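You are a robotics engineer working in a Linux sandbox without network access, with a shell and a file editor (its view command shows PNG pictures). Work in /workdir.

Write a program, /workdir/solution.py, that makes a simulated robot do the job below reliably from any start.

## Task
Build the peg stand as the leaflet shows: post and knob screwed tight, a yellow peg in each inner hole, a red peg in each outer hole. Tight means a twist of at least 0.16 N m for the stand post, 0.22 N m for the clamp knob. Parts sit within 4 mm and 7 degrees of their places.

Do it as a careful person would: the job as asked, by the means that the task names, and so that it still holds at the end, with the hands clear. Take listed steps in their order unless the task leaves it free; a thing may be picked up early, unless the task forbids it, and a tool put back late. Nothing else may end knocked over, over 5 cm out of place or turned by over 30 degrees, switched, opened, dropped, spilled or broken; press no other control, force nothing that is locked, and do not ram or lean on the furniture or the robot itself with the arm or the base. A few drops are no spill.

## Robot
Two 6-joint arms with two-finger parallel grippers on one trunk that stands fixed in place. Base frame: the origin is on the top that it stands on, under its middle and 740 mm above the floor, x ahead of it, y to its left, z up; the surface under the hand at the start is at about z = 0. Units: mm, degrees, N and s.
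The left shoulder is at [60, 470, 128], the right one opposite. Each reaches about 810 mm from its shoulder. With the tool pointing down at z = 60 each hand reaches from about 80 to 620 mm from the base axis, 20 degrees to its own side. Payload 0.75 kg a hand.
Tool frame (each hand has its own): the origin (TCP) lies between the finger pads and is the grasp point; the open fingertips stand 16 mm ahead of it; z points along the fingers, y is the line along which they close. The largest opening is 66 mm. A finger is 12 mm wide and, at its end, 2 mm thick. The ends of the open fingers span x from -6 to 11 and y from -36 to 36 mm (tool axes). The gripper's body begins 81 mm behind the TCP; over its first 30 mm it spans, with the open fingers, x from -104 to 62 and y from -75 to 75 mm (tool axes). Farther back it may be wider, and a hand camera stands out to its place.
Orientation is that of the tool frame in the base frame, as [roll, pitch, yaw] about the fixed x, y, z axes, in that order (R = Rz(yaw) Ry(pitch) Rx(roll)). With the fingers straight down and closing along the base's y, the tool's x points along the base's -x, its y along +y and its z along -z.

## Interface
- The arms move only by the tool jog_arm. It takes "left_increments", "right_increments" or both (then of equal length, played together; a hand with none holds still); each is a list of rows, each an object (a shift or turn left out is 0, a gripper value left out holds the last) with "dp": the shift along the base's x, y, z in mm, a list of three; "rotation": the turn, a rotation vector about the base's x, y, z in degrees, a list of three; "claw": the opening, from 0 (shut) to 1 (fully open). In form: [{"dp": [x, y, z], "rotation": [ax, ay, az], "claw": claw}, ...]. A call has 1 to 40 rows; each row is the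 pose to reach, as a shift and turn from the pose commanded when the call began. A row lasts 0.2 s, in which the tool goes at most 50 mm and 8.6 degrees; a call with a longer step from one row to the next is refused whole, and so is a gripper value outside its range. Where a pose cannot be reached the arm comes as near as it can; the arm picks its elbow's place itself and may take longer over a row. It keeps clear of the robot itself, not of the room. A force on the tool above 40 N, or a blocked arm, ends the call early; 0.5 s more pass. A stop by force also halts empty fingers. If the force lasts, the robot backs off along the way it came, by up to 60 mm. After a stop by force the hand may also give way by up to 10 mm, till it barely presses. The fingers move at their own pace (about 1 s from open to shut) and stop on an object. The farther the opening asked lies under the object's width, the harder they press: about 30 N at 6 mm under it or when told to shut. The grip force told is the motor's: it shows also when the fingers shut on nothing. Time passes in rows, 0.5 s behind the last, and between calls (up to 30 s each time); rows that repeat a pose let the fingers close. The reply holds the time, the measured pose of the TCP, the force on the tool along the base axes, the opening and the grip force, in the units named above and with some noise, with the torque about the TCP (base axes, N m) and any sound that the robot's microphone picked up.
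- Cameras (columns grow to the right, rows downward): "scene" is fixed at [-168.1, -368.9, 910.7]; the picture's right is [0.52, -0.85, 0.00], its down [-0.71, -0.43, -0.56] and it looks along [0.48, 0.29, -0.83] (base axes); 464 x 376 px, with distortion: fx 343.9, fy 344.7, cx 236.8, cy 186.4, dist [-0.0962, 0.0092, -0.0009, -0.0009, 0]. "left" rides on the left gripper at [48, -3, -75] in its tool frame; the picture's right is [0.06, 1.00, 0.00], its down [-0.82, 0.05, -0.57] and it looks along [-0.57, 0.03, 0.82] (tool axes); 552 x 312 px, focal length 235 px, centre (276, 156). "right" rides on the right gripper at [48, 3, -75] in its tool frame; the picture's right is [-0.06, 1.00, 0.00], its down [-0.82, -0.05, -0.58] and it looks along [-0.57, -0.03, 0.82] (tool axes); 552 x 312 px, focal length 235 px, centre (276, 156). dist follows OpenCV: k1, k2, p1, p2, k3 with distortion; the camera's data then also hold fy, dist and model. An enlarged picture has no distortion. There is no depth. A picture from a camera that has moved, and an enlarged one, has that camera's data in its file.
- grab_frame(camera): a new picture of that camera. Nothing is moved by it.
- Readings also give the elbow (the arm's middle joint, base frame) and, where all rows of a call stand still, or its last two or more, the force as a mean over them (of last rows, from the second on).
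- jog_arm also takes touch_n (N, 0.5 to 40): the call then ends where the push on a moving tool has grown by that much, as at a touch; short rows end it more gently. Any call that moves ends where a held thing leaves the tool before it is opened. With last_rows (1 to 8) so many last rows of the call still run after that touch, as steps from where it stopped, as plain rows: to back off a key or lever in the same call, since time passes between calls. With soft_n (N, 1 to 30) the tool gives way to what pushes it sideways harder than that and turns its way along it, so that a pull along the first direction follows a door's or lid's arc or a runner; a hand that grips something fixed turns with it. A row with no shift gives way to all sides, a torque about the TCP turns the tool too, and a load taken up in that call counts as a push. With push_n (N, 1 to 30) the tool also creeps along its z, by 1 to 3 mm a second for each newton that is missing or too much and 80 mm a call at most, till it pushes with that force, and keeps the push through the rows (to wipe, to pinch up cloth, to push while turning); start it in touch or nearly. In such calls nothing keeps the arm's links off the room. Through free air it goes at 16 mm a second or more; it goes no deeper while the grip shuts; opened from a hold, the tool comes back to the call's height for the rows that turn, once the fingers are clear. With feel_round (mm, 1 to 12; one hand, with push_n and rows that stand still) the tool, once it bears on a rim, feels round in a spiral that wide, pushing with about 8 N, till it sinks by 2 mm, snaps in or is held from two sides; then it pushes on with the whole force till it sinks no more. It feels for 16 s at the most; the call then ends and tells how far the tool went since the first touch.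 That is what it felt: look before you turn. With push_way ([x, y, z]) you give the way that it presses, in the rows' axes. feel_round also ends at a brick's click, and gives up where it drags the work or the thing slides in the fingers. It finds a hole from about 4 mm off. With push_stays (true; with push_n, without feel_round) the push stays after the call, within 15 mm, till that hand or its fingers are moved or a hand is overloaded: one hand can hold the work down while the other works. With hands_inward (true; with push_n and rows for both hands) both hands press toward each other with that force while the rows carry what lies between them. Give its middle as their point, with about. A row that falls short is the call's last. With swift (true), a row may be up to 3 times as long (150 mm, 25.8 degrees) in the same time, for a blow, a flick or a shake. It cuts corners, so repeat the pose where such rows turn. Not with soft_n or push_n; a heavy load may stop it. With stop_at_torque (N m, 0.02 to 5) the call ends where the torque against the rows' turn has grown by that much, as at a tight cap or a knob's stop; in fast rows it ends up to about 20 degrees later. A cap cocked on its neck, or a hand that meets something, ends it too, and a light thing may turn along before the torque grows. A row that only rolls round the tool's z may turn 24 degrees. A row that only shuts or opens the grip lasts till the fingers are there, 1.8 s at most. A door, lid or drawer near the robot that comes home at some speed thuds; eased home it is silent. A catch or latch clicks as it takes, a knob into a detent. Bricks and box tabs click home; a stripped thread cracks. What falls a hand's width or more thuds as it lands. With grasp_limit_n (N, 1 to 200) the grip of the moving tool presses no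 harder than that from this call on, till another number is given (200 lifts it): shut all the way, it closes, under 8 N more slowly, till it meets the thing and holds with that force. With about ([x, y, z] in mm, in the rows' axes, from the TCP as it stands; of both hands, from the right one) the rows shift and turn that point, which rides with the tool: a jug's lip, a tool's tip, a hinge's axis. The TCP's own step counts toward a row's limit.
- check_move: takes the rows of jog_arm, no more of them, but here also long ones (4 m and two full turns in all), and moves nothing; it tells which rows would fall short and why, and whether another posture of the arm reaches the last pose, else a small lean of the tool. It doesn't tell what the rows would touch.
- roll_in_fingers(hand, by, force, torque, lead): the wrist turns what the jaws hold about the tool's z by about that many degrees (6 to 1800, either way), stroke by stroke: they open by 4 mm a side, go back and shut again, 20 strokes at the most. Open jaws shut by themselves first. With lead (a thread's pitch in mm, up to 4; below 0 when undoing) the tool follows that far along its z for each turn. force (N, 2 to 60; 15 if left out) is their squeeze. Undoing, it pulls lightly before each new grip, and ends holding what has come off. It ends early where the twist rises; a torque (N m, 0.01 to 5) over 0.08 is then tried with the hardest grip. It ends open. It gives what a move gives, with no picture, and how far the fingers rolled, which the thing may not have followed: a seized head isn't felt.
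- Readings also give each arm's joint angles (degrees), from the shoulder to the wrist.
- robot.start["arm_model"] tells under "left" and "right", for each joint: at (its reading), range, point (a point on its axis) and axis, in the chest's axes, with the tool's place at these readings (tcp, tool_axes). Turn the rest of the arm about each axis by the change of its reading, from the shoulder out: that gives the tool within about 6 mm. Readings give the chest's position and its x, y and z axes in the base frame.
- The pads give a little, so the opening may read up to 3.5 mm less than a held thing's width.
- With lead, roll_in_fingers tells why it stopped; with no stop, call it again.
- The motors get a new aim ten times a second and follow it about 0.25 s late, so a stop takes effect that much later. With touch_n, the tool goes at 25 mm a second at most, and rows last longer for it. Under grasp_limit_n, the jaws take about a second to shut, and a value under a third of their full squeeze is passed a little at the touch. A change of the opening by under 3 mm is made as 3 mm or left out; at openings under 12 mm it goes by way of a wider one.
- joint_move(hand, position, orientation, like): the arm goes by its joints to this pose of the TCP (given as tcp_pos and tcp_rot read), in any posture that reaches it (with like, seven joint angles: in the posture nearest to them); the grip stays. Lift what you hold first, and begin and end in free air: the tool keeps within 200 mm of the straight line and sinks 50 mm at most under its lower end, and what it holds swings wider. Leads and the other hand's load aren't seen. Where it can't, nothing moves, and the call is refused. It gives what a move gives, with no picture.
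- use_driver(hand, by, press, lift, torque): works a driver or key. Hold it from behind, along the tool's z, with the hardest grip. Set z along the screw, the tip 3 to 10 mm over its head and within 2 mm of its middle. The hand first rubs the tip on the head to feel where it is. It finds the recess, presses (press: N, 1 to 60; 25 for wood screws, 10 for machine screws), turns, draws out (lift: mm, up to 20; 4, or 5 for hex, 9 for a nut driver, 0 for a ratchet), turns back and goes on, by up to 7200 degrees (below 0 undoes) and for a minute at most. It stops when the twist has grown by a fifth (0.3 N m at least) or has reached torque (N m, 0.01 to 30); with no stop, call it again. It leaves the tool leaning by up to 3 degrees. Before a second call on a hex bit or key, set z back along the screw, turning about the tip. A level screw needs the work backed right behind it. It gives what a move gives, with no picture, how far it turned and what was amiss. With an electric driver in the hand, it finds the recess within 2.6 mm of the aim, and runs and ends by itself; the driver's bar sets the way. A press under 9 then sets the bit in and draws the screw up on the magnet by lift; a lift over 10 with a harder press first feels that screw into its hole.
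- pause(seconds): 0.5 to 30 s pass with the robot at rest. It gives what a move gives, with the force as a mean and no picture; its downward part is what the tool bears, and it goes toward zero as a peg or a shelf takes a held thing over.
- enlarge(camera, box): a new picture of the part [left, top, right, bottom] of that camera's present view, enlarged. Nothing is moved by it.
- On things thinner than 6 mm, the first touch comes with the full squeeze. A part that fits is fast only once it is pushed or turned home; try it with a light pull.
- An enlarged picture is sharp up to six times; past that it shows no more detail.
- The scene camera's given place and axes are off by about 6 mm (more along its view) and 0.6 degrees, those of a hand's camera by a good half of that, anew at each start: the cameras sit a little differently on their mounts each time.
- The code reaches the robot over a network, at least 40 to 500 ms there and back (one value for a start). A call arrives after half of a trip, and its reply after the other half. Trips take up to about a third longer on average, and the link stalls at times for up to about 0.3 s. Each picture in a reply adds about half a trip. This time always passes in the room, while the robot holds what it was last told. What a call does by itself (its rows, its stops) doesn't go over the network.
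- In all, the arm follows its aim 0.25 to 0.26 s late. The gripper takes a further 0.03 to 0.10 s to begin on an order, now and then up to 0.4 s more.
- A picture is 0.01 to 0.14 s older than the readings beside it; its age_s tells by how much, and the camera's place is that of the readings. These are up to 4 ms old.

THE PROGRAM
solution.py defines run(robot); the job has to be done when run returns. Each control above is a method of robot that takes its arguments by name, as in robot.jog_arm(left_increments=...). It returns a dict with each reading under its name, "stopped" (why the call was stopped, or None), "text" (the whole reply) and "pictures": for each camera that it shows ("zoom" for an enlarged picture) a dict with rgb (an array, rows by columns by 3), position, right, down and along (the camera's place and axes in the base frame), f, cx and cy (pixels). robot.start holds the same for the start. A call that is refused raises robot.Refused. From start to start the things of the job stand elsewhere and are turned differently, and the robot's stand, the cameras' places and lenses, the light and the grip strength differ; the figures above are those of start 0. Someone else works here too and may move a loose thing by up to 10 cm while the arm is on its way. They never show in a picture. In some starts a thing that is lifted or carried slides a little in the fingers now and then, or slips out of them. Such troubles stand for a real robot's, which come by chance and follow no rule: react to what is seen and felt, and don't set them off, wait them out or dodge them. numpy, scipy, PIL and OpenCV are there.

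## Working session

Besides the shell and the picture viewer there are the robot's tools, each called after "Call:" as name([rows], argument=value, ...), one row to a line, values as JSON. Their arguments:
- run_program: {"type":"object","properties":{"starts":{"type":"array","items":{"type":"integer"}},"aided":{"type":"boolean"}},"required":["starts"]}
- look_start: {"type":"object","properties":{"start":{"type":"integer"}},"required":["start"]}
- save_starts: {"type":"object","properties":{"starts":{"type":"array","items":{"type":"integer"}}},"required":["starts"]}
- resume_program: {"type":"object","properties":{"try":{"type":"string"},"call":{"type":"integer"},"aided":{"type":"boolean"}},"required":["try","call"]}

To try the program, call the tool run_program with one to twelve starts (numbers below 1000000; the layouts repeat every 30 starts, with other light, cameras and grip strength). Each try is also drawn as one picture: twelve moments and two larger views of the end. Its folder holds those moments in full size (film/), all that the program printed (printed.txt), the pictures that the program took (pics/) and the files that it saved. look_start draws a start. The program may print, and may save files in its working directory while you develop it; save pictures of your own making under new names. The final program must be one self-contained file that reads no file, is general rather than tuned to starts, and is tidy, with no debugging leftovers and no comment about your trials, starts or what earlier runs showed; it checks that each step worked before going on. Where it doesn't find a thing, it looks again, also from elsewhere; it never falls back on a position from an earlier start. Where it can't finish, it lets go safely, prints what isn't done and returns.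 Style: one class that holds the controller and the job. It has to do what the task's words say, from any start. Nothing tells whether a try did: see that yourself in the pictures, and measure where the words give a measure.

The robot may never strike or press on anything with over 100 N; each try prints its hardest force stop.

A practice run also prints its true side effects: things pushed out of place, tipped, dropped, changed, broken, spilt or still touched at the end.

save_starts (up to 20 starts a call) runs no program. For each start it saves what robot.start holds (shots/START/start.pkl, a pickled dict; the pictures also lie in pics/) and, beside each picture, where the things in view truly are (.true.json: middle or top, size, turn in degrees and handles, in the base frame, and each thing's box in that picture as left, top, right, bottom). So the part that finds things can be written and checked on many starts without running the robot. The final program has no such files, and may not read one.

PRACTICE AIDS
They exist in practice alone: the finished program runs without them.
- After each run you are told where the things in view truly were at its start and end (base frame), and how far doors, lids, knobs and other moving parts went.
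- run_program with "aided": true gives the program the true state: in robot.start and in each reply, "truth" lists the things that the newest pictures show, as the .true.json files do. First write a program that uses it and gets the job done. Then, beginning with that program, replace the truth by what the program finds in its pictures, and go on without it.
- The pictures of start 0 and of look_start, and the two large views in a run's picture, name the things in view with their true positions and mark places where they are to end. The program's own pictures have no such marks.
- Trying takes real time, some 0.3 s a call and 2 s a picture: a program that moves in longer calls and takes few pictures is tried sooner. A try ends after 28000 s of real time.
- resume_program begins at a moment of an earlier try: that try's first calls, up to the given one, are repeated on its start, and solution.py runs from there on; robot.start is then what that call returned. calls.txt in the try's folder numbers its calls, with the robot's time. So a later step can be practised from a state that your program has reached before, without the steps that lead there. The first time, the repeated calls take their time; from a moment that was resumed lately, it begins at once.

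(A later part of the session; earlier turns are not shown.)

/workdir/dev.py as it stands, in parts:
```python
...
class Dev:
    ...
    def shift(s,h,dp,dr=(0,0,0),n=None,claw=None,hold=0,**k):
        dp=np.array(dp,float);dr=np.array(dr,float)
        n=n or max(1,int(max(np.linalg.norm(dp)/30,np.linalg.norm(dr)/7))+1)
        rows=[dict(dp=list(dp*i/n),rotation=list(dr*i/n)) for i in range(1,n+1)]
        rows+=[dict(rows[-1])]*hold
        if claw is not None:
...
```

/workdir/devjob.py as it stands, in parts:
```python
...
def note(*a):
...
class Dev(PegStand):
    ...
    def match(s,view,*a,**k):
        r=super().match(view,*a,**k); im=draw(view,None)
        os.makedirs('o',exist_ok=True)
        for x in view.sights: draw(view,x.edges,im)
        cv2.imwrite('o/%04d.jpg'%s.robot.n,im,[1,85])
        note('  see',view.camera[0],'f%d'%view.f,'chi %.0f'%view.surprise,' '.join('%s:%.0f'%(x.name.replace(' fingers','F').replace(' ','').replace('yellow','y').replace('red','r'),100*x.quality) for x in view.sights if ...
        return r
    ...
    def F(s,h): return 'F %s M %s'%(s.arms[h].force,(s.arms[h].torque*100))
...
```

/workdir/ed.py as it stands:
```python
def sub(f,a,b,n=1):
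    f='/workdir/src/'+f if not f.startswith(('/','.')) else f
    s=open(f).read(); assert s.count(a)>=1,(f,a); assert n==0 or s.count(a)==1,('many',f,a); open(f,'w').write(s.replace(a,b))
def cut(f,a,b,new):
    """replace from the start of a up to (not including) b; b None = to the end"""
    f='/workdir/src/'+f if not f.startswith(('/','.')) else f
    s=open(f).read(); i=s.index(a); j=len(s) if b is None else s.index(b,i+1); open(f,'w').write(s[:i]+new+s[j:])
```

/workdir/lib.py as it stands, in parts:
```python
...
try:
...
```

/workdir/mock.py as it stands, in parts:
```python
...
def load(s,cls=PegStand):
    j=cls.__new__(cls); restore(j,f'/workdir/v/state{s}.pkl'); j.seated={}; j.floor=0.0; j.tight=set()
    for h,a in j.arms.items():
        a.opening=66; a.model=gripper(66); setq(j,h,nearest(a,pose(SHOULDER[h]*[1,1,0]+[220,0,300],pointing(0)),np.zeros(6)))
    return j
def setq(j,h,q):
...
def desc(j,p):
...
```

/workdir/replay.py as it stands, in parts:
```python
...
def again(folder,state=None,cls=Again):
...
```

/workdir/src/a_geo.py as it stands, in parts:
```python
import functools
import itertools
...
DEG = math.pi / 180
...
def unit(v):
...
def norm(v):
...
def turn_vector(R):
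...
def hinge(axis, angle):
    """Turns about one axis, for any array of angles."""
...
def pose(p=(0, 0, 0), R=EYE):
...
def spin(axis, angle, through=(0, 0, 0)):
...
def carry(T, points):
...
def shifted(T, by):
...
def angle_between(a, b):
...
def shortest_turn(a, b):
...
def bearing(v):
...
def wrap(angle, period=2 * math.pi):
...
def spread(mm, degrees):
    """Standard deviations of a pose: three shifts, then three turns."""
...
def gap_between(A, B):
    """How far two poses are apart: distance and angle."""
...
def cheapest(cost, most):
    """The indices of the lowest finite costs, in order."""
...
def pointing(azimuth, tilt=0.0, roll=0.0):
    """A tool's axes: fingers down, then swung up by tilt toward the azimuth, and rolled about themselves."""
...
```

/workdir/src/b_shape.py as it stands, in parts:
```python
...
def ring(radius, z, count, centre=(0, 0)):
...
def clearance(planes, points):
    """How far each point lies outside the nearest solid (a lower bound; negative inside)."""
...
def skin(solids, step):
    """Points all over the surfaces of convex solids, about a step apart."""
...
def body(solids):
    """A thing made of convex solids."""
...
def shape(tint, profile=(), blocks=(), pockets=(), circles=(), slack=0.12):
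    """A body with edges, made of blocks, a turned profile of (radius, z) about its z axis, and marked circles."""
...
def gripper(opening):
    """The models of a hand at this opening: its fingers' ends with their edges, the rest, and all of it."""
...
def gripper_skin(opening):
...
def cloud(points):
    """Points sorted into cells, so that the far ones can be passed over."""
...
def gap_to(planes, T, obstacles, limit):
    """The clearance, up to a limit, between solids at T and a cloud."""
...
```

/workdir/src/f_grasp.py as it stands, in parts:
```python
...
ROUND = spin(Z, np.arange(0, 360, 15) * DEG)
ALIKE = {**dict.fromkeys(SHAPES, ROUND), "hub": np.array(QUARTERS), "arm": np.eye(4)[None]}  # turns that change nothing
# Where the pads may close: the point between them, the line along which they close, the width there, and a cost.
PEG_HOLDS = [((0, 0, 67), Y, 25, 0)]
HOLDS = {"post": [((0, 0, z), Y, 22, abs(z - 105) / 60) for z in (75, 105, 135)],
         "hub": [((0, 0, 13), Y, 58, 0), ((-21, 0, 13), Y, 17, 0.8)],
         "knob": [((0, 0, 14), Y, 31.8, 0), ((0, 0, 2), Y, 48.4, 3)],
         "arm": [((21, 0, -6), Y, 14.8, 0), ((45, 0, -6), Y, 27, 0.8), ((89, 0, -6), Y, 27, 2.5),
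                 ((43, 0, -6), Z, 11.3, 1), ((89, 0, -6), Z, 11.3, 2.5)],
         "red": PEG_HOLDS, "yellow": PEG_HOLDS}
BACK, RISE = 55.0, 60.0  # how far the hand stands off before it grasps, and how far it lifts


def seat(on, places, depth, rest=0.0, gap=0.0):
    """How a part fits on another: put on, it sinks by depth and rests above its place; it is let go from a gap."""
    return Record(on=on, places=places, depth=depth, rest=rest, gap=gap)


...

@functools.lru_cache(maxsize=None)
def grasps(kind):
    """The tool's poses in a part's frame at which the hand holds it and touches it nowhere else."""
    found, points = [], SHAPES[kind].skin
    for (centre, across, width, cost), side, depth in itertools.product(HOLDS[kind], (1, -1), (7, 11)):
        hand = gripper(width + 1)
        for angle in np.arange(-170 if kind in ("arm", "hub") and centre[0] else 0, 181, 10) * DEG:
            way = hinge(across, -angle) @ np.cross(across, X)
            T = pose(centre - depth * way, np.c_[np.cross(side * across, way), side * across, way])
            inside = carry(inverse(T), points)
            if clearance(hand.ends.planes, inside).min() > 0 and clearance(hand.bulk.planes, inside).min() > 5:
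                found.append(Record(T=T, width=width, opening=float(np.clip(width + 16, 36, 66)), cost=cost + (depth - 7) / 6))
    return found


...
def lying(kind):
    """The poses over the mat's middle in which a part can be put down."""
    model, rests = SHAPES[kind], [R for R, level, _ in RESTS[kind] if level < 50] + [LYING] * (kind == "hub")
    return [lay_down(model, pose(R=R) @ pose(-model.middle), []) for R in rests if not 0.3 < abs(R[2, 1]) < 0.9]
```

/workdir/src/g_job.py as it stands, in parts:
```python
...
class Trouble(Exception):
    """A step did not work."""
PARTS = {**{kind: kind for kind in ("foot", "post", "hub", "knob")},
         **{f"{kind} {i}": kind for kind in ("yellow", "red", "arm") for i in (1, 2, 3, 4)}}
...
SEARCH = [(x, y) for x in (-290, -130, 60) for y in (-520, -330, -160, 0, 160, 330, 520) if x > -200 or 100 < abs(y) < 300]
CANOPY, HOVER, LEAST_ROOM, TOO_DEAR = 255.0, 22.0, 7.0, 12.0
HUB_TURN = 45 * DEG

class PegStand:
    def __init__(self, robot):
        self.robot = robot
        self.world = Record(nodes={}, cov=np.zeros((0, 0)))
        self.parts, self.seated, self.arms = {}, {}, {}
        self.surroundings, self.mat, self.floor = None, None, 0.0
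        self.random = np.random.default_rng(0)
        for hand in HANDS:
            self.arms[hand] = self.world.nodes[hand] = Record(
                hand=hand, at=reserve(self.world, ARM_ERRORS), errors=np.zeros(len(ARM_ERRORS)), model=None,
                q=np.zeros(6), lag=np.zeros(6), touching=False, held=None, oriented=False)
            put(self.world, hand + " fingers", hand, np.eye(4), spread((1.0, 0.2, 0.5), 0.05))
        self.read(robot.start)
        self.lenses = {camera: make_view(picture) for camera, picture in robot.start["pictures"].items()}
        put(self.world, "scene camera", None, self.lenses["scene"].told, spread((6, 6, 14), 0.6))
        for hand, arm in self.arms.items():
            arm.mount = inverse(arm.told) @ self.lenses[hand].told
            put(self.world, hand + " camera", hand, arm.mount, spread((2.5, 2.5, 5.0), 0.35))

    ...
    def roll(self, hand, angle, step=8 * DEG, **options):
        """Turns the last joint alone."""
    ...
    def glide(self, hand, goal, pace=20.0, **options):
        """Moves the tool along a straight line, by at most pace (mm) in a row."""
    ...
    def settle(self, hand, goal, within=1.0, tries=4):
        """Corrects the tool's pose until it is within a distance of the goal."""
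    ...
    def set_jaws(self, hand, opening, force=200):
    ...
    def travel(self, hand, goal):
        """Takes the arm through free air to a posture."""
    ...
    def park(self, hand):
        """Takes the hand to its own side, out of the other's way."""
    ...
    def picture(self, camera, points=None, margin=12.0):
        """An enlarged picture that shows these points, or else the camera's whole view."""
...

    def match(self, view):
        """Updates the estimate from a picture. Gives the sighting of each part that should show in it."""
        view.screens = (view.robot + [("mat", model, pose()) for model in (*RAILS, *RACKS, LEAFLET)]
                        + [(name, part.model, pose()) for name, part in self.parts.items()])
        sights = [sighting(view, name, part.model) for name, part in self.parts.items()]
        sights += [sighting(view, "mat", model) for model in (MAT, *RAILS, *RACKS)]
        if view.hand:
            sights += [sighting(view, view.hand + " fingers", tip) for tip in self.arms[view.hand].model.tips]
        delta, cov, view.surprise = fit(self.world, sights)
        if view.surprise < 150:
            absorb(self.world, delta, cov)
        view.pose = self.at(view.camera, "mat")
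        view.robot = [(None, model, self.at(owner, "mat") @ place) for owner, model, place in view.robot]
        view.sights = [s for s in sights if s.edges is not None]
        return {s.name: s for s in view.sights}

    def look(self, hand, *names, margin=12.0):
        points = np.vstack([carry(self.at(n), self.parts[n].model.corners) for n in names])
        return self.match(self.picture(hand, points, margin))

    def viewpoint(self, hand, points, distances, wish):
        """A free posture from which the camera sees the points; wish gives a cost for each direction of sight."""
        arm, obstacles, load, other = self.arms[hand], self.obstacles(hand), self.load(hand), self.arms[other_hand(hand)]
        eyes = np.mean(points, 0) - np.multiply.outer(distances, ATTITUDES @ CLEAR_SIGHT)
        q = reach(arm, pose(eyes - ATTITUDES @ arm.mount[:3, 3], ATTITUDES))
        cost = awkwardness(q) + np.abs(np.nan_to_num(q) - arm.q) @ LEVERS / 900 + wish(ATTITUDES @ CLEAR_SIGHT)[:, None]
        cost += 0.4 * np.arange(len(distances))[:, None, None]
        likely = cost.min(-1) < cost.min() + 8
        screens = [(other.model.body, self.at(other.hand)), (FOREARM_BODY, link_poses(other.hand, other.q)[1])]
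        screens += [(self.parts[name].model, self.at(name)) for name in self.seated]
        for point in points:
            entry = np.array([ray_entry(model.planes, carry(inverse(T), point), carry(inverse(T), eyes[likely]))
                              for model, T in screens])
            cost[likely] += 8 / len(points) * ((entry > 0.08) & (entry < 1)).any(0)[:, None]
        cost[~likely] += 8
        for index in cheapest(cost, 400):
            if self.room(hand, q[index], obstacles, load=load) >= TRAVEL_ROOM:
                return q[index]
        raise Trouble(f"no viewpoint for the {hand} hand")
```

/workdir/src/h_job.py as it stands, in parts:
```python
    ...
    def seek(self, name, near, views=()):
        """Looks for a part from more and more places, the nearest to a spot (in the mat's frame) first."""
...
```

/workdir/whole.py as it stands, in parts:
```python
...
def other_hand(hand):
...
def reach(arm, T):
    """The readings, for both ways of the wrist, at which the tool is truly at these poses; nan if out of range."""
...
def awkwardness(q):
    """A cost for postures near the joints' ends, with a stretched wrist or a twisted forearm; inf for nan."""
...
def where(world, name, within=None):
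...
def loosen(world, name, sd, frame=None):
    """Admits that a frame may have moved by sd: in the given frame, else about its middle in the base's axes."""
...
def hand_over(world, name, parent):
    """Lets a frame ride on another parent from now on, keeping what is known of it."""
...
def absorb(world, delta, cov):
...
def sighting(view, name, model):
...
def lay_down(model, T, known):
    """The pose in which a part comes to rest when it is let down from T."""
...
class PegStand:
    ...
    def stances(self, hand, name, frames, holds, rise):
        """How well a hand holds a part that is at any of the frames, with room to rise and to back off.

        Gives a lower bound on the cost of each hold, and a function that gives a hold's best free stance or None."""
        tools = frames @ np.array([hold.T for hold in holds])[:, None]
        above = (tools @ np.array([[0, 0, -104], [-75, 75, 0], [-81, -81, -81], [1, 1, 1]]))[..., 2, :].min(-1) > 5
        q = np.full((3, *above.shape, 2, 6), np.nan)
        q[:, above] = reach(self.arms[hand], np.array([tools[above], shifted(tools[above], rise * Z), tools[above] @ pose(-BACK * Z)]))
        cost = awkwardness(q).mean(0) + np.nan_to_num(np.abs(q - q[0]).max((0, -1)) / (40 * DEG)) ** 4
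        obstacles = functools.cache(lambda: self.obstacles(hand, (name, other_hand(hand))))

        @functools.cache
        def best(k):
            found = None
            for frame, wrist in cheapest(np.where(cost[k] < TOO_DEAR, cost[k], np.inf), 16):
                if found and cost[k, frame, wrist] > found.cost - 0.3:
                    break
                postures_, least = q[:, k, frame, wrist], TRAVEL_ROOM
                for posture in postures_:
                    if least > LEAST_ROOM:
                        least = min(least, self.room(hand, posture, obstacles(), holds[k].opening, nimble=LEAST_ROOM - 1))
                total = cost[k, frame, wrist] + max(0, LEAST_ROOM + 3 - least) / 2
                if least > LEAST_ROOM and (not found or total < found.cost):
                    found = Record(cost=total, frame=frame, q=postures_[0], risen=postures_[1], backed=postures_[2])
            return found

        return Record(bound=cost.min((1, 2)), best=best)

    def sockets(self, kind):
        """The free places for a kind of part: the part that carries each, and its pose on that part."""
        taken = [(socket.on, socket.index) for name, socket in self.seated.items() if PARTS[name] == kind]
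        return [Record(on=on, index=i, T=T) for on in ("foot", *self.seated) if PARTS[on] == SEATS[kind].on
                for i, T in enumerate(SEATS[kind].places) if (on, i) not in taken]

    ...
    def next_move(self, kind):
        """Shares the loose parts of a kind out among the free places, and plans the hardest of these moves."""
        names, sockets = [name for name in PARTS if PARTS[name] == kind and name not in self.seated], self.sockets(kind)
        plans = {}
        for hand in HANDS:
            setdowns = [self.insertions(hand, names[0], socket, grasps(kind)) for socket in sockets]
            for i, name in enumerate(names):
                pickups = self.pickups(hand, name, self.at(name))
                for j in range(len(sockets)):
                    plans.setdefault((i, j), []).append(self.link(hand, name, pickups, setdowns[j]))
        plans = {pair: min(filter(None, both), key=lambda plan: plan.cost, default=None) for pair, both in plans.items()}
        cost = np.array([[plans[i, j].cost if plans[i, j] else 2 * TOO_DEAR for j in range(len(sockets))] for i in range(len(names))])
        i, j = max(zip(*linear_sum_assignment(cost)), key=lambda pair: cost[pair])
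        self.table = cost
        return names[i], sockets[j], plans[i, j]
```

```bash
cd /workdir; python - <<'EOF'
from ed import *
cut('f_grasp.py','def seat(on','@functools.lru_cache(maxsize=None)\ndef grasps','''def seat(on, places, depth, play, pivot, rest=0.0, gap=0.0, tip=(0, 0, 0), aim=0.6):
    """How a part fits on another. Its tip, aimed that closely, sinks by depth; it is let go from a gap and rests
    that much above its place until it is screwed down; and it has some play about a pivot."""
    return Record(on=on, places=places, depth=depth, play=spread(*play), pivot=np.array(pivot, float), rest=rest,
                  gap=gap, tip=np.array(tip, float), aim=aim)


SEATS = {"post": seat("foot", [pose(26.3 * Z)], 8.7, (0.3, (0.8, 0.8, 0)), 5 * Z, rest=5.0),
         "hub": seat("post", [pose(200 * Z)], 46.0, ((0.8, 0.8, 0.3), (0.7, 0.7, 4)), 0 * Z, gap=4.0),
         "arm": seat("hub", [Q @ pose([12.15, 0, 34]) for Q in QUARTERS], 18.0, ((0.4, 0.4, 0.8), (1.2, 2.5, 1.2)),
                     (6.5, 0, -20), tip=(6.5, 0, -29.6), aim=0.45),
         "knob": seat("post", [pose(234 * Z)], 4.3, (0.7, (2, 2, 0)), 0 * Z, rest=7.7),
         **{colour: seat("arm", [pose([x, 0, -50.6])], 50.3, (0.6, (3, 3, 0)), 50 * Z, gap=3.0, aim=0.9)
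            for colour, x in (("yellow", 63), ("red", 115))}}
# What is screwed: the twist it needs (N m), the height of the TCP on it and its width there.
SCREWS = {"post": Record(twist=0.16, height=208.0, width=32.0), "knob": Record(twist=0.22, height=23.0, width=31.8)}


''')
sub('f_grasp.py','for (centre, across, width, cost), side, depth in itertools.product(HOLDS[kind], (1, -1), (7, 11)):','for (centre, across, width, lever), side, depth in itertools.product(HOLDS[kind], (1, -1), (7, 11, 13.5)):')
sub('f_grasp.py','''                found.append(Record(T=T, width=width, opening=float(np.clip(width + 16, 36, 66)), cost=cost + (depth - 7) / 6))''','''                found.append(Record(T=T, width=width, opening=float(np.clip(width + 16, 36, 66)), lever=lever,
                                    cost=((depth - 7) / 5) ** 2, tilt=abs(angle)))''')
sub('f_grasp.py','the width there, and a cost.','the width there, and a cost\n# for putting the part in when it is held there.')
cut('f_grasp.py','    """The poses over the mat',None,'''    """The poses over the mat's middle in which a part can be put down."""
    model, found = SHAPES[kind], []
    for R, level, period in RESTS[kind] + [(LYING, 0, 360)] * (kind == "hub"):
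        if level < 50 and not (kind == "arm" and 0.3 < abs(R[2, 1]) < 0.9):
            T = lay_down(model, pose(R=R) @ pose(-model.middle), [])
            found += list(spin(Z, np.arange(0, period, 30) * DEG) @ T)
    return np.array(found)
''')
sub('g_job.py','HUB_TURN = 45 * DEG','HUB_TURN = 0 * DEG')
sub('g_job.py','self.parts, self.seated, self.arms = {}, {}, {}','self.parts, self.seated, self.tight, self.lost, self.arms = {}, {}, set(), {}, {}')
cut('g_job.py','    def match(self','    def look(self','''    def match(self, view, name=None, rivals=()):
        """Updates the estimate from a picture, and gives how well (0 to 1) each part in view fits.

        Rivals are other poses for one part; the one in which it fits best, with all it carries, is taken."""
        view.screens = (view.robot + [("mat", model, pose()) for model in (*RAILS, *RACKS, LEAFLET)]
                        + [(other, part.model, pose()) for other, part in self.parts.items()])

        def mark(T):
            self.parts[name].T = T
            sights = [sighting(view, other, self.parts[other].model) for other in self.family(name)]
            surprise = fit(self.world, sights, least=0.3)[2]
            trust = np.concatenate([np.zeros(10), *(s.edges.trust for s in sights if s.edges is not None)])
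            return trust.mean() - surprise / 1000

        if len(rivals):
            self.parts[name].T = max([self.parts[name].T, *rivals], key=mark)
        sights = [sighting(view, other, part.model) for other, part in self.parts.items()]
        sights += [sighting(view, "mat", model) for model in (MAT, *RAILS, *RACKS)]
        if view.hand:
            sights += [sighting(view, view.hand + " fingers", tip) for tip in self.arms[view.hand].model.tips]
        delta, cov, view.surprise = fit(self.world, sights)
        if view.surprise < 150:
            absorb(self.world, delta, cov)
        view.pose = self.at(view.camera, "mat")
        view.robot = [(None, model, self.at(owner, "mat") @ place) for owner, model, place in view.robot]
        view.sights = [s for s in sights if s.edges is not None]
        return collections.defaultdict(float, {s.name: s.quality * (view.surprise < 150) for s in view.sights})

    def family(self, name):
        """A part and all that it carries."""
        return [name] + [child for other, part in self.parts.items() if part.parent == name for child in self.family(other)]

''')
cut('g_job.py','    def look(self','    def viewpoint(self','''    def look(self, hand, name, rivals=()):
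        return self.match(self.picture(hand, carry(self.at(name), self.parts[name].model.corners), 15), name, rivals)

''')
sub('a_geo.py','import functools','import collections\nimport functools')
EOF
cat > src/i_plan.py <<'EOF'

    # ------------------------------------------------------------ planning

    def stances(self, hand, name, frames, holds, rise, extra=0.0, least=LEAST_ROOM):
        """How well a hand holds a part that is at any of the frames, with room to rise and to back off.

        Gives a lower bound on the cost of each hold, and a function that gives a hold's best free stance or None."""
        tools = frames @ np.array([hold.T for hold in holds])[:, None]
        above = (tools[..., 2, :] @ [[0, 0, -104], [-75, 75, 0], [-81, -81, -81], [1, 1, 1]]).min(-1) > 5
        q = np.full((3, *above.shape, 2, 6), np.nan)
        q[:, above] = reach(self.arms[hand], np.array([tools[above], shifted(tools[above], rise * Z), tools[above] @ pose(-BACK * Z)]))
        cost = awkwardness(q).mean(0) + np.nan_to_num(np.abs(q - q[0]).max((0, -1)) / (40 * DEG)) ** 4 + np.reshape(extra, (-1, 1))
        obstacles = functools.cache(lambda: self.obstacles(hand, (name, other_hand(hand))))

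        @functools.cache
        def best(k):
            found = None
            for frame, wrist in cheapest(np.where(cost[k] < TOO_DEAR, cost[k], np.inf), 16):
                if found and cost[k, frame, wrist] > found.cost - 0.3:
                    break
                at, risen, backed = q[:, k, frame, wrist]
                room = TRAVEL_ROOM
                for posture in (at, backed, risen):
                    if room > least:
                        room = min(room, self.room(hand, posture, obstacles(), holds[k].opening, nimble=LEAST_ROOM - 1))
                total = cost[k, frame, wrist] + max(0, LEAST_ROOM + 3 - room) / 2
                if room > least and (not found or total < found.cost):
                    found = Record(cost=total, hand=hand, hold=holds[k], frame=frames[frame], risen=risen, backed=backed)
            return found

        return Record(bound=cost.min((1, 2)), best=best)

    def sockets(self, kind):
        """The free places for a kind of part: the part that carries each, and its pose on that part."""
        taken = [(socket.on, socket.index) for name, socket in self.seated.items() if PARTS[name] == kind]
        return [Record(on=on, index=i, T=T) for on in ("foot", *self.seated) if PARTS[on] == SEATS[kind].on
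                for i, T in enumerate(SEATS[kind].places) if (on, i) not in taken]

    def insertions(self, hand, name, socket, holds, least=LEAST_ROOM):
        kind, extra = PARTS[name], 0.0
        frames = self.at(socket.on) @ socket.T @ pose((SEATS[kind].rest + SEATS[kind].gap) * Z)
        frames = frames @ (ALIKE[kind] if kind == "arm" else ROUND)
        if kind == "hub":
            extra = (wrap(np.arctan2(frames[:, 1, 0], frames[:, 0, 0]) - HUB_TURN
                          - bearing(SHOULDER["left"] - frames[0, :3, 3]), 90 * DEG) / (15 * DEG)) ** 2
        return self.stances(hand, name, frames, holds, SEATS[kind].depth - SEATS[kind].gap + HOVER, extra, least)

    def pickups(self, hand, name):
        return self.stances(hand, name, self.at(name) @ ALIKE[PARTS[name]], grasps(PARTS[name]), RISE)

    def next_pick(self, kind):
        """Shares the loose parts of a kind out among the free places, and plans the hardest of these moves.

        Gives the part, its place, and the stance for picking it up, or None where it needs a change of grip."""
        names, sockets = [name for name in PARTS if PARTS[name] == kind and name not in self.seated], self.sockets(kind)
        cost, stances = np.full((len(names), len(sockets)), 2 * TOO_DEAR), {}
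        own = np.array([hold.cost + hold.lever for hold in grasps(kind)])
        for hand in HANDS:
            insertions = [self.insertions(hand, names[0], socket, grasps(kind)) for socket in sockets]
            for i, name in enumerate(names):
                pickups = self.pickups(hand, name)
                for j, insertion in enumerate(insertions):
                    total, stance = cheapest_hold(own, [pickups, insertion], min(GOOD_ENOUGH, cost[i, j]))
                    if stance:
                        cost[i, j], stances[i, j] = total, stance
        i, j = max(zip(*linear_sum_assignment(cost)), key=lambda pair: cost[pair])
        return names[i], sockets[j], stances.get((i, j))

    def any_pick(self, name, hands=HANDS):
        """A stance for picking a part up that is to change its place or its grip."""
        own = np.array([hold.cost - hold.lever / 2 + hold.tilt + 1.5 for hold in grasps(PARTS[name])])
        stance = min((cheapest_hold(own, [self.pickups(hand, name)]) for hand in hands), key=lambda found: found[0])[1]
        if stance is None:
            raise Trouble(f"cannot get hold of the {name}")
        return stance

    def held(self, hand):
        """The present hold of a hand, as the only one of a list."""
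        return [Record(**{**vars(self.arms[hand].hold), "T": self.at(hand, self.arms[hand].held)})]

    def setdowns(self, hand, keep_off=()):
        """Stances, the best first, in which a hand can put its part down on the mat, clear of other things and of points."""
        name = self.arms[hand].held
        model, alike = self.parts[name].model, ALIKE[PARTS[name]]
        obstacles = self.obstacles(hand, (other_hand(hand),)).points
        obstacles = cloud(np.vstack([obstacles * [1, 1, 0] + [0, 0, 20], *keep_off]))
        frames = (self.mat @ pose(SHELF)[:, None] @ lying(PARTS[name])).reshape(-1, 4, 4)
        cost = awkwardness(reach(self.arms[hand], frames[:, None] @ alike[::2] @ self.held(hand)[0].T)).min((1, 2))
        for (i,) in cheapest(cost + self.random.random(len(cost)), 600):
            inside = (np.abs(carry(inverse(self.mat) @ frames[i], model.corners)[:, :2]) < MAT_SIZE).all()
            if inside and gap_to(model.planes, frames[i], obstacles, 30) >= 30:
                stance = self.stances(hand, name, frames[i] @ alike, self.held(hand), RISE, least=LEAST_ROOM - 2).best(0)
                if stance:
                    yield stance

    def offers(self, hand):
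        """Postures, the best first, in which a hand holds its part out to the other, with the part's pose."""
        arm, obstacles, load = self.arms[hand], self.obstacles(hand, (other_hand(hand),)), self.load(hand)
        tools = np.array([pose(np.tile(point, (len(ATTITUDES), 1)), ATTITUDES) for point in MEETING_POINTS])
        q = reach(arm, tools)
        cost = awkwardness(q) + 2 * self.random.random(q.shape[:-1])
        for index in cheapest(cost, 600):
            if self.room(hand, q[index], obstacles, load=load) >= TRAVEL_ROOM:
                yield Record(cost=awkwardness(q[index]), q=q[index], frame=tools[index[:2]] @ load[1])

    def change_of_grip(self, giver):
        """Plans how a held part gets into a grasp that can put it in, by way of the mat or of the other hand.

        Gives where the giver takes it and the stance in which it is taken again."""
        name = self.arms[giver].held
        kind, options = PARTS[name], []
        setdowns = list(itertools.islice(self.setdowns(giver), 40))
        for hand in HANDS:
            insertions = [self.insertions(hand, name, socket, grasps(kind)) for socket in self.sockets(kind)]
            worth = []
            for k, hold in enumerate(grasps(kind)):
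                fitting = [insertion.best(k).cost for insertion in insertions if insertion.bound[k] < 3 and insertion.best(k)]
                worth.append(hold.cost + (hold.lever + min(fitting) if fitting else 6 + hold.tilt))
            routes = [(setdowns, grasps(kind), np.array(worth), ALIKE[kind], RISE)]
            if hand != giver:
                giving = carry(self.at(giver, name), gripper_skin(self.arms[giver].hold.opening))
                holds = [(Record(**{**vars(grasps(kind)[k]), "T": S @ grasps(kind)[k].T}), worth[k])
                         for k in np.argsort(worth)[:150] for S in ALIKE[kind][::1 + len(ALIKE[kind]) // 8]]
                holds = list(itertools.islice(((hold, cost) for hold, cost in holds if clearance(
                    gripper(hold.opening).body.planes, carry(inverse(hold.T), giving)).min() > 10), 60))
                routes.append((list(itertools.islice(self.offers(giver), 150)), [hold for hold, _ in holds],
                               np.array([cost + 1 for _, cost in holds]), ALIKE[kind][:1], 0.0))
            for stops, holds, own, alike, rise in routes:
                if stops and holds:
                    frames = (np.array([stop.frame for stop in stops])[:, None] @ alike[::1 + len(alike) // 16]).reshape(-1, 4, 4)
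                    each = len(frames) // len(stops)
                    cost, stance = cheapest_hold(own, [self.stances(hand, name, frames, holds, rise, np.repeat([s.cost for s in stops], each))])
                    if stance:
                        options.append((cost, stops[np.abs(frames - stance.frame).sum((1, 2)).argmin() // each], stance))
        if not options:
            raise Trouble(f"no way to change the grip on the {name}")
        return min(options, key=lambda option: option[0])[1:]
EOF
cat >> src/f_grasp.py <<'EOF'


def cheapest_hold(own, steps, limit=TOO_DEAR):
    """The cost and first stance of the best hold, each with its own cost, for all of the steps (see stances)."""
    bound, found = own + sum(step.bound for step in steps), None
    for (k,) in cheapest(bound, 80):
        if bound[k] > limit - 0.3:
            break
        if all(step.best(k) for step in steps) and own[k] + sum(step.best(k).cost for step in steps) < limit:
            limit, found = own[k] + sum(step.best(k).cost for step in steps), steps[0].best(k)
    return limit, found
EOF
python - <<'EOF'
from ed import *
sub('g_job.py','CANOPY, HOVER, LEAST_ROOM, TOO_DEAR = 255.0, 22.0, 7.0, 12.0','''SHELF = np.array([(x, y, 0.0) for x in range(-130, 131, 43) for y in range(-330, 331, 44)])
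MEETING_POINTS = [(x, y, z) for x, y, z in ((330, -90, 230), (450, 0, 200), (330, 0, 430), (300, 90, 230))]
CANOPY, HOVER, LEAST_ROOM = 255.0, 22.0, 7.0''')
sub('f_grasp.py','BACK, RISE =','GOOD_ENOUGH, TOO_DEAR = 5.5, 14.0  # costs of a move: up to which it is made with one grasp, and at all\nBACK, RISE =')
sub('g_job.py','[(x, y, z) for x, y, z in ((330, -90, 230), (450, 0, 200), (330, 0, 430), (300, 90, 230))]','[(330, -90, 230), (450, 0, 200), (330, 0, 430), (300, 90, 230)]')
EOF
cat > src/j_hand.py <<'EOF'

    # ------------------------------------------------------------ handling the parts

    def lose(self, name):
        """Forgets where a part is, so that it is sought again."""
        self.lost[name] = carry(self.at(name, "mat"), self.parts[name].model.middle)[:2]
        for other in self.family(name):
            del self.parts[other]
            self.seated.pop(other, None)
            self.tight.discard(other)
        for arm in self.arms.values():
            arm.held = None if arm.held == name else arm.held
        raise Trouble(f"the {name} is not where it was")

    def check_hold(self, hand):
        """Makes sure that the hand still has its part, and sees how that lies between the fingers."""
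        arm = self.arms[hand]
        name = arm.held
        if arm.opening < 6:
            self.lose(name)
        loosen(self.world, name, spread((2.5, 0.2, 2.5), (1, 3, 1)), self.at(hand))
        if self.look(hand, name)[name] < FITS:
            loosen(self.world, name, spread((5, 0.5, 5), (3, 4, 3)), self.at(hand))
            self.look(hand, name, spin(Y, np.array([-24, -16, -8, 8, 16, 24]) * DEG, 8 * Z) @ self.parts[name].T)

    def pick(self, name, stance):
        """Takes a part from where it lies, or out of the other hand."""
        hand, hold, part = stance.hand, stance.hold, self.parts[name]
        arm, giver = self.arms[hand], part.parent if part.parent in HANDS else None
        if not giver:
            self.park(other_hand(hand))
        self.set_jaws(hand, hold.opening)
        self.travel(hand, stance.backed)
        grasp = inverse(self.at(name)) @ stance.frame @ hold.T if not giver else hold.T
        planned = self.at(name) @ grasp
        for back, sd in ((20, spread((5, 5, 1.5), (2, 2, 5))), (0, spread(1, 0.5))):
            loosen(self.world, name, sd)
            turned = [part.T @ spin(X, math.pi, np.array([0, 0, -6]))] * (PARTS[name] == "arm" and back > 0 and not giver)
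            if self.look(hand, name, turned)[name] < FITS and not giver:
                self.lose(name)
            distance, angle = gap_between(planned, self.at(name) @ grasp)
            if distance > 10 or angle > 10 * DEG:
                raise Trouble(f"the {name} lies otherwise than planned")
            self.glide(hand, self.at(name) @ grasp @ pose(-back * Z), pace=8 if back else 4)
        self.settle(hand, self.at(name) @ grasp, 1.6, 2)
        self.set_jaws(hand, 0)
        if not -4.5 < arm.opening - hold.width < 2.5:
            self.set_jaws(hand, hold.opening)
            loosen(self.world, name, spread(3, 3))
            raise Trouble(f"the {name} is not rightly between the fingers")
        if giver:
            self.let_go(giver, hand)
        else:
            hand_over(self.world, name, hand)
        arm.held, arm.hold = name, hold
        if giver:
            self.park(giver)
        else:
            self.glide(hand, shifted(self.at(hand), RISE * Z), pace=8)
        loosen(self.world, name, spread(0.8, 1.5), self.at(hand))
        self.check_hold(hand)

    def let_go(self, hand, parent):
        """Leaves the held part on another frame and backs off."""
        arm = self.arms[hand]
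        hand_over(self.world, arm.held, parent)
        arm.held = None
        self.set_jaws(hand, arm.hold.opening)
        self.glide(hand, self.at(hand) @ pose(-BACK * Z), pace=9)

    def put_down(self, stance):
        """Lays the held part on the mat."""
        hand, name = stance.hand, self.arms[stance.hand].held
        self.park(other_hand(hand))
        self.travel(hand, stance.risen)
        self.check_hold(hand)
        for height, pace in ((10, 10), (-0.5, 2.5)):
            self.glide(hand, shifted(stance.frame, height * Z) @ self.at(hand, name), pace, push=0 * Z)
        self.let_go(hand, "mat")
        put(self.world, name, "mat", inverse(self.mat) @ stance.frame, spread(2, 2))

    def regrip(self, giver):
        name = self.arms[giver].held
        stop, stance = self.change_of_grip(giver)
        if hasattr(stop, "q"):
            self.park(other_hand(giver))
            self.travel(giver, stop.q)
            self.check_hold(giver)
        else:
            self.put_down(stop)
        self.pick(name, stance)

    def steady(self):
        """Starts the estimate of the stand afresh from the way in which its parts must sit."""
        loosen(self.world, "foot", spread((1.5, 1.5, 0.3), (0.2, 0.2, 0)))
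        for name in self.seated:
            seat = SEATS[PARTS[name]]
            put(self.world, name, self.seated[name].on, self.place(name), np.zeros(6))
            loosen(self.world, name, seat.play, self.at(name) @ pose(seat.pivot))

    def place(self, name):
        """The pose on its carrier that a seated part should have, turned about its axis as it is."""
        kind, socket = PARTS[name], self.seated[name]
        if kind == "arm":
            return socket.T @ spin(Y, (0 if "knob" in self.tight else 3) * DEG, SEATS[kind].pivot)
        rest = 0 if name in self.tight else SEATS[kind].rest
        return socket.T @ pose(rest * Z, hinge(Z, bearing(self.parts[name].T[:3, 0])))

    def watch(self, hand, point, avoid=()):
        """Brings a hand to where it sees a point of the stand from the side, and not along ways to avoid."""
        def wish(ways):
            level = unit(ways * [1, 1, 0])
            return ((np.arcsin(-ways[:, 2]) - 20 * DEG) / (14 * DEG)) ** 2 + sum(3 * (level @ way) ** 4 for way in avoid)

        self.set_jaws(hand, 66)
        self.travel(hand, self.viewpoint(hand, point + np.array([[0, 0, 2], [0, 0, 12], [0, 0, 24]]), (175, 220), wish))
        return unit((point - self.at(hand + " camera")[:3, 3]) * [1, 1, 0])

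    def see_stand(self, hand, point):
        """Looks at the stand round a point; the hub may have turned, and the foot may have been moved."""
        fits = self.match(self.picture(hand, [point], 60))
        if "hub" in self.seated and fits["hub"] < FITS:
            self.steady()
            turns = self.parts["hub"].T @ spin(Z, np.array([-40, -30, -20, -10, 10, 20, 30, 40]) * DEG)
            fits = self.match(self.picture(hand, [point], 110), "hub", turns)
        return fits

    def insert(self, stance, socket):
        """Puts the held part in its place under the other hand's eye, lets go, and sees that it sits."""
        hand, helper, name = stance.hand, other_hand(stance.hand), self.arms[stance.hand].held
        seat, avoid = SEATS[PARTS[name]], []
        rest = inverse(self.at(socket.on)) @ shifted(stance.frame, -seat.gap * stance.frame[:3, 2])

        def tool(height):
            return self.at(socket.on) @ rest @ pose(height * Z) @ self.at(hand, name)

        def offset():
            T = inverse(rest) @ self.at(name, socket.on)
            return carry(T, seat.tip) - seat.tip, norm(turn_vector(T))

        def mouth():
            return carry(self.at(socket.on) @ rest, seat.tip + seat.depth * Z)

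        def measure(shift, turn_):
            loosen(self.world, name, spread((shift, 0.1, shift), (turn_ / 3, turn_, turn_ / 3)), self.at(hand))
            fits = self.see_stand(helper, mouth())
            if self.arms[hand].opening < 6:
                self.lose(name)
            return min(fits[name], fits[socket.on]) > FITS

        def aim(height):
            for _ in range(5):
                self.glide(hand, tool(height), pace=5)
                miss, angle = offset()
                if norm(miss[:2]) < seat.aim and angle < 1.5 * DEG and abs(miss[2] - height) < 2.5:
                    break

        def sink(height):
            for lower in (0, 2):
                self.glide(hand, tool(height - lower), pace=2.5 if offset()[0][2] - height < 20 else 5, push=0 * Z)
                self.steady()
                measure(1, 1.5)
                if offset()[0][2] < max(height, 0) + 2:
                    return True
            return False

        self.park(helper)
        self.travel(hand, stance.risen)
        for _ in range(3):
            self.steady()
            self.check_hold(hand)
            avoid.append(self.watch(helper, mouth(), avoid))
            if measure(1, 1.5):
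                aim(seat.depth + 7)
                measure(0.5, 0.7)
                aim(seat.depth + 4)
                stages = [seat.depth - 7] * (seat.depth > 10) + [seat.gap or -1.5]
                if all(map(sink, stages)):
                    break
            self.glide(hand, tool(seat.depth + 14), pace=5)
        else:
            raise Trouble(f"the {name} does not go in")
        self.let_go(hand, socket.on)
        self.seated[name] = socket
        self.check_seat(helper, name)

    def check_seat(self, hand, name):
        """Sees that a part sits in its place; else it counts as loose again."""
        seat, avoid = SEATS[PARTS[name]], []
        while True:
            self.steady()
            loosen(self.world, name, spread((1, 1, 4), (2, 2, 0)))
            point = carry(self.at(name), seat.pivot)
            if self.see_stand(hand, point)[name] > FITS:
                break
            if len(avoid) == 2:
                self.lose(name)
            avoid.append(self.watch(hand, point, avoid))
        error = inverse(self.place(name)) @ self.parts[name].T
        if norm(carry(error, seat.pivot) - seat.pivot) > 3 or angle_between(error[:3, 2], Z) > 6.5 * DEG:
            del self.seated[name]
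            raise Trouble(f"the {name} does not sit in its place")

    def fit_part(self, kind):
        """Brings one more part of a kind into its place."""
        hand, wanted = next((hand for hand in HANDS if self.arms[hand].held), None), None
        if not hand:
            name, wanted, stance = self.next_pick(kind)
            self.pick(name, stance or self.any_pick(name))
        for _ in range(5):
            hand = next(hand for hand in HANDS if self.arms[hand].held)
            options = [(self.insertions(hand, self.arms[hand].held, socket, self.held(hand), LEAST_ROOM - 2).best(0), socket)
                       for socket in self.sockets(kind)]
            options = [(stance.cost - 3 * (wanted is not None and (socket.on, socket.index) == (wanted.on, wanted.index)), stance, socket)
                       for stance, socket in options if stance and stance.cost < GOOD_ENOUGH + 2]
            if options:
                return self.insert(*min(options, key=lambda option: option[0])[1:])
            self.regrip(hand)
        raise Trouble(f"no grasp puts the {kind} in its place")
EOF
cat > src/k_stand.py <<'EOF'

    # ------------------------------------------------------------ the foot and the screws

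    def touch_foot(self, hand, bearings, force, shift=0 * Z):
        """Sets the shut fingers on the foot's floor, at one of the bearings from its middle, with room to shift."""
        self.park(other_hand(hand))
        axes = pointing(*np.mgrid[0:360:15, 25:56:10].reshape(2, -1) * DEG)
        tips = carry(pose(self.at("foot")[:3, 3]), np.c_[55 * np.cos(bearings), 55 * np.sin(bearings), np.full(len(bearings), 19)])
        tools = np.array([pose(tip - axes @ [2, 0, 16], axes) for tip in tips]).reshape(-1, 4, 4)
        extra = awkwardness(reach(self.arms[hand], shifted(tools, shift))).min(-1) + 3 * tools[:, 2, 2] ** 2 * (norm(shift) == 0)
        stance = self.stances(hand, None, tools, [Record(T=pose(), opening=4)], 30.0, extra).best(0)
        if not stance:
            raise Trouble(f"the {hand} hand cannot get at the foot")
        contact = stance.frame[:3, 3] - self.at("foot")[:3, 3]
        self.set_jaws(hand, 66)
        self.travel(hand, stance.backed)
        self.see_foot(hand, 5)
        self.set_jaws(hand, 3)
        goal = pose(self.at("foot")[:3, 3] + contact, stance.frame[:3, :3])
        floor = carry(self.at("foot"), carry(inverse(self.at("foot")), carry(goal, [2, 0, 16])) * [1, 1, 0] + 15 * Z)
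        goal = pose(floor - goal[:3, :3] @ [2, 0, 16], goal[:3, :3])
        self.glide(hand, shifted(goal, 8 * Z), pace=8)
        self.glide(hand, shifted(goal, -2 * Z), pace=2.5, push=-force * Z)

    def see_foot(self, hand, doubt_):
        self.steady()
        loosen(self.world, "foot", spread((doubt_, doubt_, doubt_ / 6), (doubt_ / 6, doubt_ / 6, 0)))
        if self.look(hand, "foot")["foot"] < FITS:
            self.lose_foot()

    def lose_foot(self):
        """Seeks the foot anew, with all that stands on it."""
        stand = {name: self.parts.pop(name) for name in self.family("foot")}
        seated, self.seated, before = self.seated, {}, where(self.world, "foot", "mat")
        self.floor = 330.0 if seated else 0.0
        try:
            self.seek("foot", before[:2, 3])
            self.parts["foot"].T = self.parts["foot"].T @ spin(Z, bearing(before[:3, 0]) - bearing(self.parts["foot"].T[:3, 0]))
        finally:
            self.parts, self.seated, self.floor = {**stand, **self.parts}, seated, 0.0
        raise Trouble("the foot was not where it had been")

    def site(self, hand, distance):
        """The place on the mat to which the foot should go to be within a distance of a shoulder."""
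        here = self.at("foot", "mat")[:3, 3]
        sites = np.array([(x, y, MAT_TOP) for x in range(-120, -39, 8) for y in range(-76, 109, 4)])
        own, other = (np.linalg.norm((carry(self.mat, sites) - SHOULDER[h])[:, :2], axis=1) for h in (hand, other_hand(hand)))
        cost = ((own - distance).clip(0) / 10) ** 2 + other / 200 + np.linalg.norm(sites - here, axis=1) / 300
        return sites[np.argmin(cost + ((-85 - sites[:, 0]).clip(0) / 30) ** 2)]

    def stands_near(self, hand, distance):
        here, goal = self.at("foot", "mat")[:3, 3], self.site(hand, distance)
        near = norm((self.at("foot")[:3, 3] - SHOULDER[hand])[:2]) < distance + 10 and here[0] > -130
        return near or norm((goal - here)[:2]) < 10

    def slide_stand(self, hand, distance):
        """Clears the way, and draws the foot by its rim to within a distance of a shoulder."""
        goal = carry(self.mat, self.site(hand, distance))
        way = (goal - self.at("foot")[:3, 3]) * [1, 1, 0]
        swept = np.vstack([ring(r, 20, r, (goal - share * way)[:2]) for share in np.linspace(0, 1, 8) for r in (30, 60, 90)])
        for name in [name for name in self.parts if name not in self.family("foot")]:
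            if clearance(self.parts[name].model.planes, carry(inverse(self.at(name)), swept)).min() < 5:
                stance = self.any_pick(name)
                self.pick(name, stance)
                return self.put_aside(stance.hand, [swept])
        self.touch_foot(hand, bearing(way) + np.array([0, -12, 12]) * DEG, 5, way)
        height = self.at(hand)[2, 3]
        for _ in range(6):
            way = (goal - self.at("foot")[:3, 3]) * [1, 1, 0]
            if norm(way) < 6:
                break
            step = unit(way) * min(norm(way), 45)
            self.glide(hand, shifted(self.at(hand), step + min(0, height - self.at(hand)[2, 3]) * Z), pace=5, push=-5 * Z + 5 * unit(way))
            self.parts["foot"].T = shifted(self.parts["foot"].T, 0.8 * step @ self.mat[:3, :3])
            self.see_foot(hand, 3 + norm(step) / 6)
        self.glide(hand, shifted(self.at(hand), -4 * unit(way) + 25 * Z), pace=6)
        self.glide(hand, self.at(hand) @ pose(-30 * Z))
        self.set_jaws(hand, 66)
        self.see_foot(hand, 4)

    def put_aside(self, hand, keep_off=()):
        stance = next(self.setdowns(hand, keep_off), None)
        if stance is None:
            raise Trouble(f"no room to put the {self.arms[hand].held} down")
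        self.put_down(stance)

    def screw(self, name):
        """Screws a part down from above, stroke by stroke, while the other hand holds the foot."""
        hand, helper, spec = "left", "right", SCREWS[name]
        arm, wide = self.arms[hand], spec.width + 12
        self.touch_foot(helper, np.arange(0, 360, 15) * DEG, 20)
        self.set_jaws(hand, wide)
        self.steady()

        def grip(above):
            centre = carry(self.at(name), (spec.height + above) * Z)
            return pose(centre, shortest_turn(self.at(hand)[:3, 2], -self.at("foot")[:3, 2]) @ self.at(hand)[:3, :3])

        start = None
        for above, tilt in ((50, 0), (50, 8), (50, 16), (50, 24)):
            centre = carry(self.at(name), (spec.height + above) * Z)
            q = reach(arm, pose(centre, pointing(bearing(centre - SHOULDER[hand]), tilt * DEG)))[0]
            if awkwardness(q) < 2:
                start = np.r_[q[:5], -STROKE / 2]
                break
        if start is None:
            raise Trouble(f"the {name} is out of reach")
        self.travel(hand, start)
        self.look(hand, name)
        self.glide(hand, grip(20))
        sunk = 0.0
        for stroke in range(16):
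            loosen(self.world, name, spread(0.5, (0.3, 0.3, 0)))
            self.look(hand, name)
            self.settle(hand, grip(0), 0.8, 3)
            self.set_jaws(hand, 0, 12)
            if abs(arm.opening - spec.width + 1) > 3.5:
                raise Trouble(f"the {name} is not rightly between the fingers")
            before = arm.q[5]
            reply = self.roll(hand, STROKE / 2 - before, 15 * DEG, push=-3 * Z, stop_at_torque=0.12)
            note('stroke', stroke, (arm.q[5] - before) / DEG, self.F(hand), reply['stopped'], arm.opening)
            if reply["stopped"]:
                self.set_jaws(hand, 0)
                for k in range(4):
                    r = self.roll(hand, min(8 * DEG, 168 * DEG - arm.q[5]), 2 * DEG, push=-3 * Z)
                    note('  tighten', arm.q[5] / DEG, self.F(hand), r['stopped'], arm.opening)
                break
            self.set_jaws(hand, wide)
            self.roll(hand, -STROKE / 2 - arm.q[5], 22 * DEG)
            self.parts[name].T = self.parts[name].T @ pose(-(STROKE / (2 * math.pi)) * 1.0 * Z)
        self.set_jaws(hand, wide)
        self.glide(hand, shifted(self.at(hand), 25 * Z), pace=6)
        self.glide(helper, shifted(self.at(helper), 20 * Z), pace=6)
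        self.glide(helper, self.at(helper) @ pose(-35 * Z))
        self.tight.add(name)
        self.park(hand)
        self.watch(helper, carry(self.at(name), SEATS[name].pivot))
        self.check_seat(helper, name)

    # ------------------------------------------------------------ the job

    def next_step(self):
        """The first thing that is still to be done, in the leaflet's order, as a function; or None."""
        for name in PARTS:
            if name not in self.parts:
                return functools.partial(self.seek, name, self.lost.get(name, (0, 0)))
        holding = next((hand for hand in HANDS if self.arms[hand].held), None)
        for kind in SEATS:
            loose = any(PARTS[name] == kind and name not in self.seated for name in PARTS)
            if not loose and (kind not in SCREWS or kind in self.tight):
                continue
            if holding:
                fitting = PARTS[self.arms[holding].held] == kind
                return functools.partial(self.fit_part, kind) if fitting else functools.partial(self.put_aside, holding)
            side = ("right", 480) if SEATS[kind].on == "arm" else ("left", 438)
            if not self.stands_near(*side):
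                return functools.partial(self.slide_stand, *side)
            return functools.partial(self.fit_part if loose else self.screw, kind)
        return None

    def recover(self):
        """Takes the hands out of close quarters after a step has failed."""
        for hand, arm in self.arms.items():
            if arm.held:
                self.set_jaws(hand, 0)
                if arm.opening < 6:
                    with contextlib.suppress(Trouble):
                        self.lose(arm.held)
            if self.room(hand, arm.q, self.obstacles(hand), load=self.load(hand)) < 12:
                with contextlib.suppress(Trouble):
                    self.glide(hand, shifted(self.at(hand), 30 * Z) if arm.held else self.at(hand) @ pose(-40 * Z), pace=8)
EOF
python - <<'EOF'
from ed import *
sub('a_geo.py','import functools','import contextlib\nimport functools')
sub('g_job.py','CANOPY, HOVER, LEAST_ROOM = 255.0, 22.0, 7.0','CANOPY, HOVER, LEAST_ROOM, FITS, STROKE = 255.0, 22.0, 7.0, 0.55, 300 * DEG')
sub('./devjob.py',"r=super().match(view,*a,**k); im","r=super().match(view,*a,**k); im")
EOF
python -c "import devjob"
```

```text
(no output)
```

```bash
cd /workdir; cat > t11.py <<'EOF'
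from mock import *
import traceback
lib.note=lambda *a:0
class Mock(PegStand):
    def F(s,h): return ''
    def lead(s,h,path,push=None,**k):
        if np.abs(np.diff([s.arms[h].q,*path],axis=0))[:,:5].max()>25*DEG: s.out.append('JUMP')
        setq(s,h,path[-1]); s.t+=.2*len(path)+.9; s.k+=('stop_at_torque' in k)
        return {'stopped':'torque' if 'stop_at_torque' in k and s.k%4==0 else None}
    def swing(s,h,g): s.t+=1.5+np.abs(g-s.arms[h].q)@LEVERS/250; setq(s,h,g)
    def set_jaws(s,h,o,force=200):
        a=s.arms[h]; s.t+=1.5
        if o==0:
            P=carry(inverse(s.at(h)),np.vstack([carry(s.at(n),skin(p.model.solids,2) if norm(carry(s.at(n),p.model.middle)-s.at(h)[:3,3])<p.model.radius+10 else p.model.skin) for n,p in s.parts.items()]))
            P=P[(abs(P[:,0]-2)<7)&(P[:,2]<16)&(P[:,2]>-10)&(abs(P[:,1])<33)]; o=np.ptp(P[:,1])-1 if len(P) else 0
        a.opening=o; a.model=gripper(round(o*2)/2)
    def picture(s,*a,**k): s.t+=.4; s.pics+=1
    def match(s,*a,**k): return collections.defaultdict(lambda:.8)
    def pick(s,n,st): s.out.append('%s%s'%(n[0].upper(),desc(s,st))); super().pick(n,st)
    def put_down(s,st): s.out.append('down'); super().put_down(st)
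    def insert(s,st,so): s.out.append('>%.1f'%st.cost); super().insert(st,so)
    def slide_stand(s,*a): s.out.append('slide'); super().slide_stand(*a)
    def screw(s,n): s.out.append('screw'); s.k=0; super().screw(n)
for s in [int(a) for a in sys.argv[1:]]:
    if not os.path.exists(f'v/state{s}.pkl'): continue
    j=load(s,Mock); j.lost={}; j.out=[]; j.t=j.pics=j.k=0; t=time.time(); bad=0
    for n in PARTS:
        if n not in j.parts: j.parts[n]=put(j.world,n,'mat',pose([100,100,0])@lying('arm')[3],np.ones(6),SHAPES[PARTS[n]])
    for i in range(60):
        step=j.next_step()
        if not step or bad>2: break
        try: step()
        except Trouble as e:
            j.out.append('!!%s@%s'%(e,traceback.extract_tb(e.__traceback__)[-3].name)); bad+=1; j.recover()
    import re
    print(s,re.sub(r'[YRA][lr][01]\.\d\(t\d+ w[12]5\) >[01]\.\d','.',' '.join(j.out)).replace(' w25','').replace(' w22',''),'| sim %.0f pics %d cpu %.0f'%(j.t,j.pics,time.time()-t),flush=True)
EOF
export OMP_NUM_THREADS=1; python t11.py 0 2>&1 | tail -20
```

```text
0 slide Al0.6(t0 w27) down slide Pr0.0(t100) >0.0 screw !!the right hand cannot get at the foot@screw screw !!the right hand cannot get at the foot@screw screw !!the right hand cannot get at the foot@screw | sim 118 pics 19 cpu 2
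```

```bash
cd /workdir; python - <<'EOF'
from ed import *
sub('k_stand.py','self.touch_foot(helper, np.arange(0, 360, 15) * DEG, 20)','self.touch_foot(helper, bearing(SHOULDER[helper] - self.at("foot")[:3, 3]) + np.array([-30, 0, 30]) * DEG, 20)')
sub('i_plan.py','np.inf), 16):','np.inf), 16 if len(holds) > 1 else 120):')
EOF
export OMP_NUM_THREADS=1; python t11.py 0 13 2>&1 | tail -20
```

```text
0 slide Al0.6(t0 w27) down slide Pr0.0(t100) >0.0 screw Hr0.1(t40 w58) >0.7 . Al0.0(t20 w27) >0.0 . . Kr0.0(t40 w32) !!the knob is not rightly between the fingers@fit_part Kr0.0(t40 w32) !!the knob is not rightly between the fingers@fit_part Kr0.0(t40 w32) !!the knob is not rightly between the fingers@fit_part | sim 582 pics 77 cpu 10
13 slide Pr0.2(t50) down slide Al0.0(t0 w27) !!no room to put the arm 3 down@slide_stand down slide Al0.9(t0 w27) !!no room to put the arm 3 down@slide_stand down slide Al0.9(t0 w27) !!no room to put the arm 3 down@slide_stand | sim 108 pics 15 cpu 2
```

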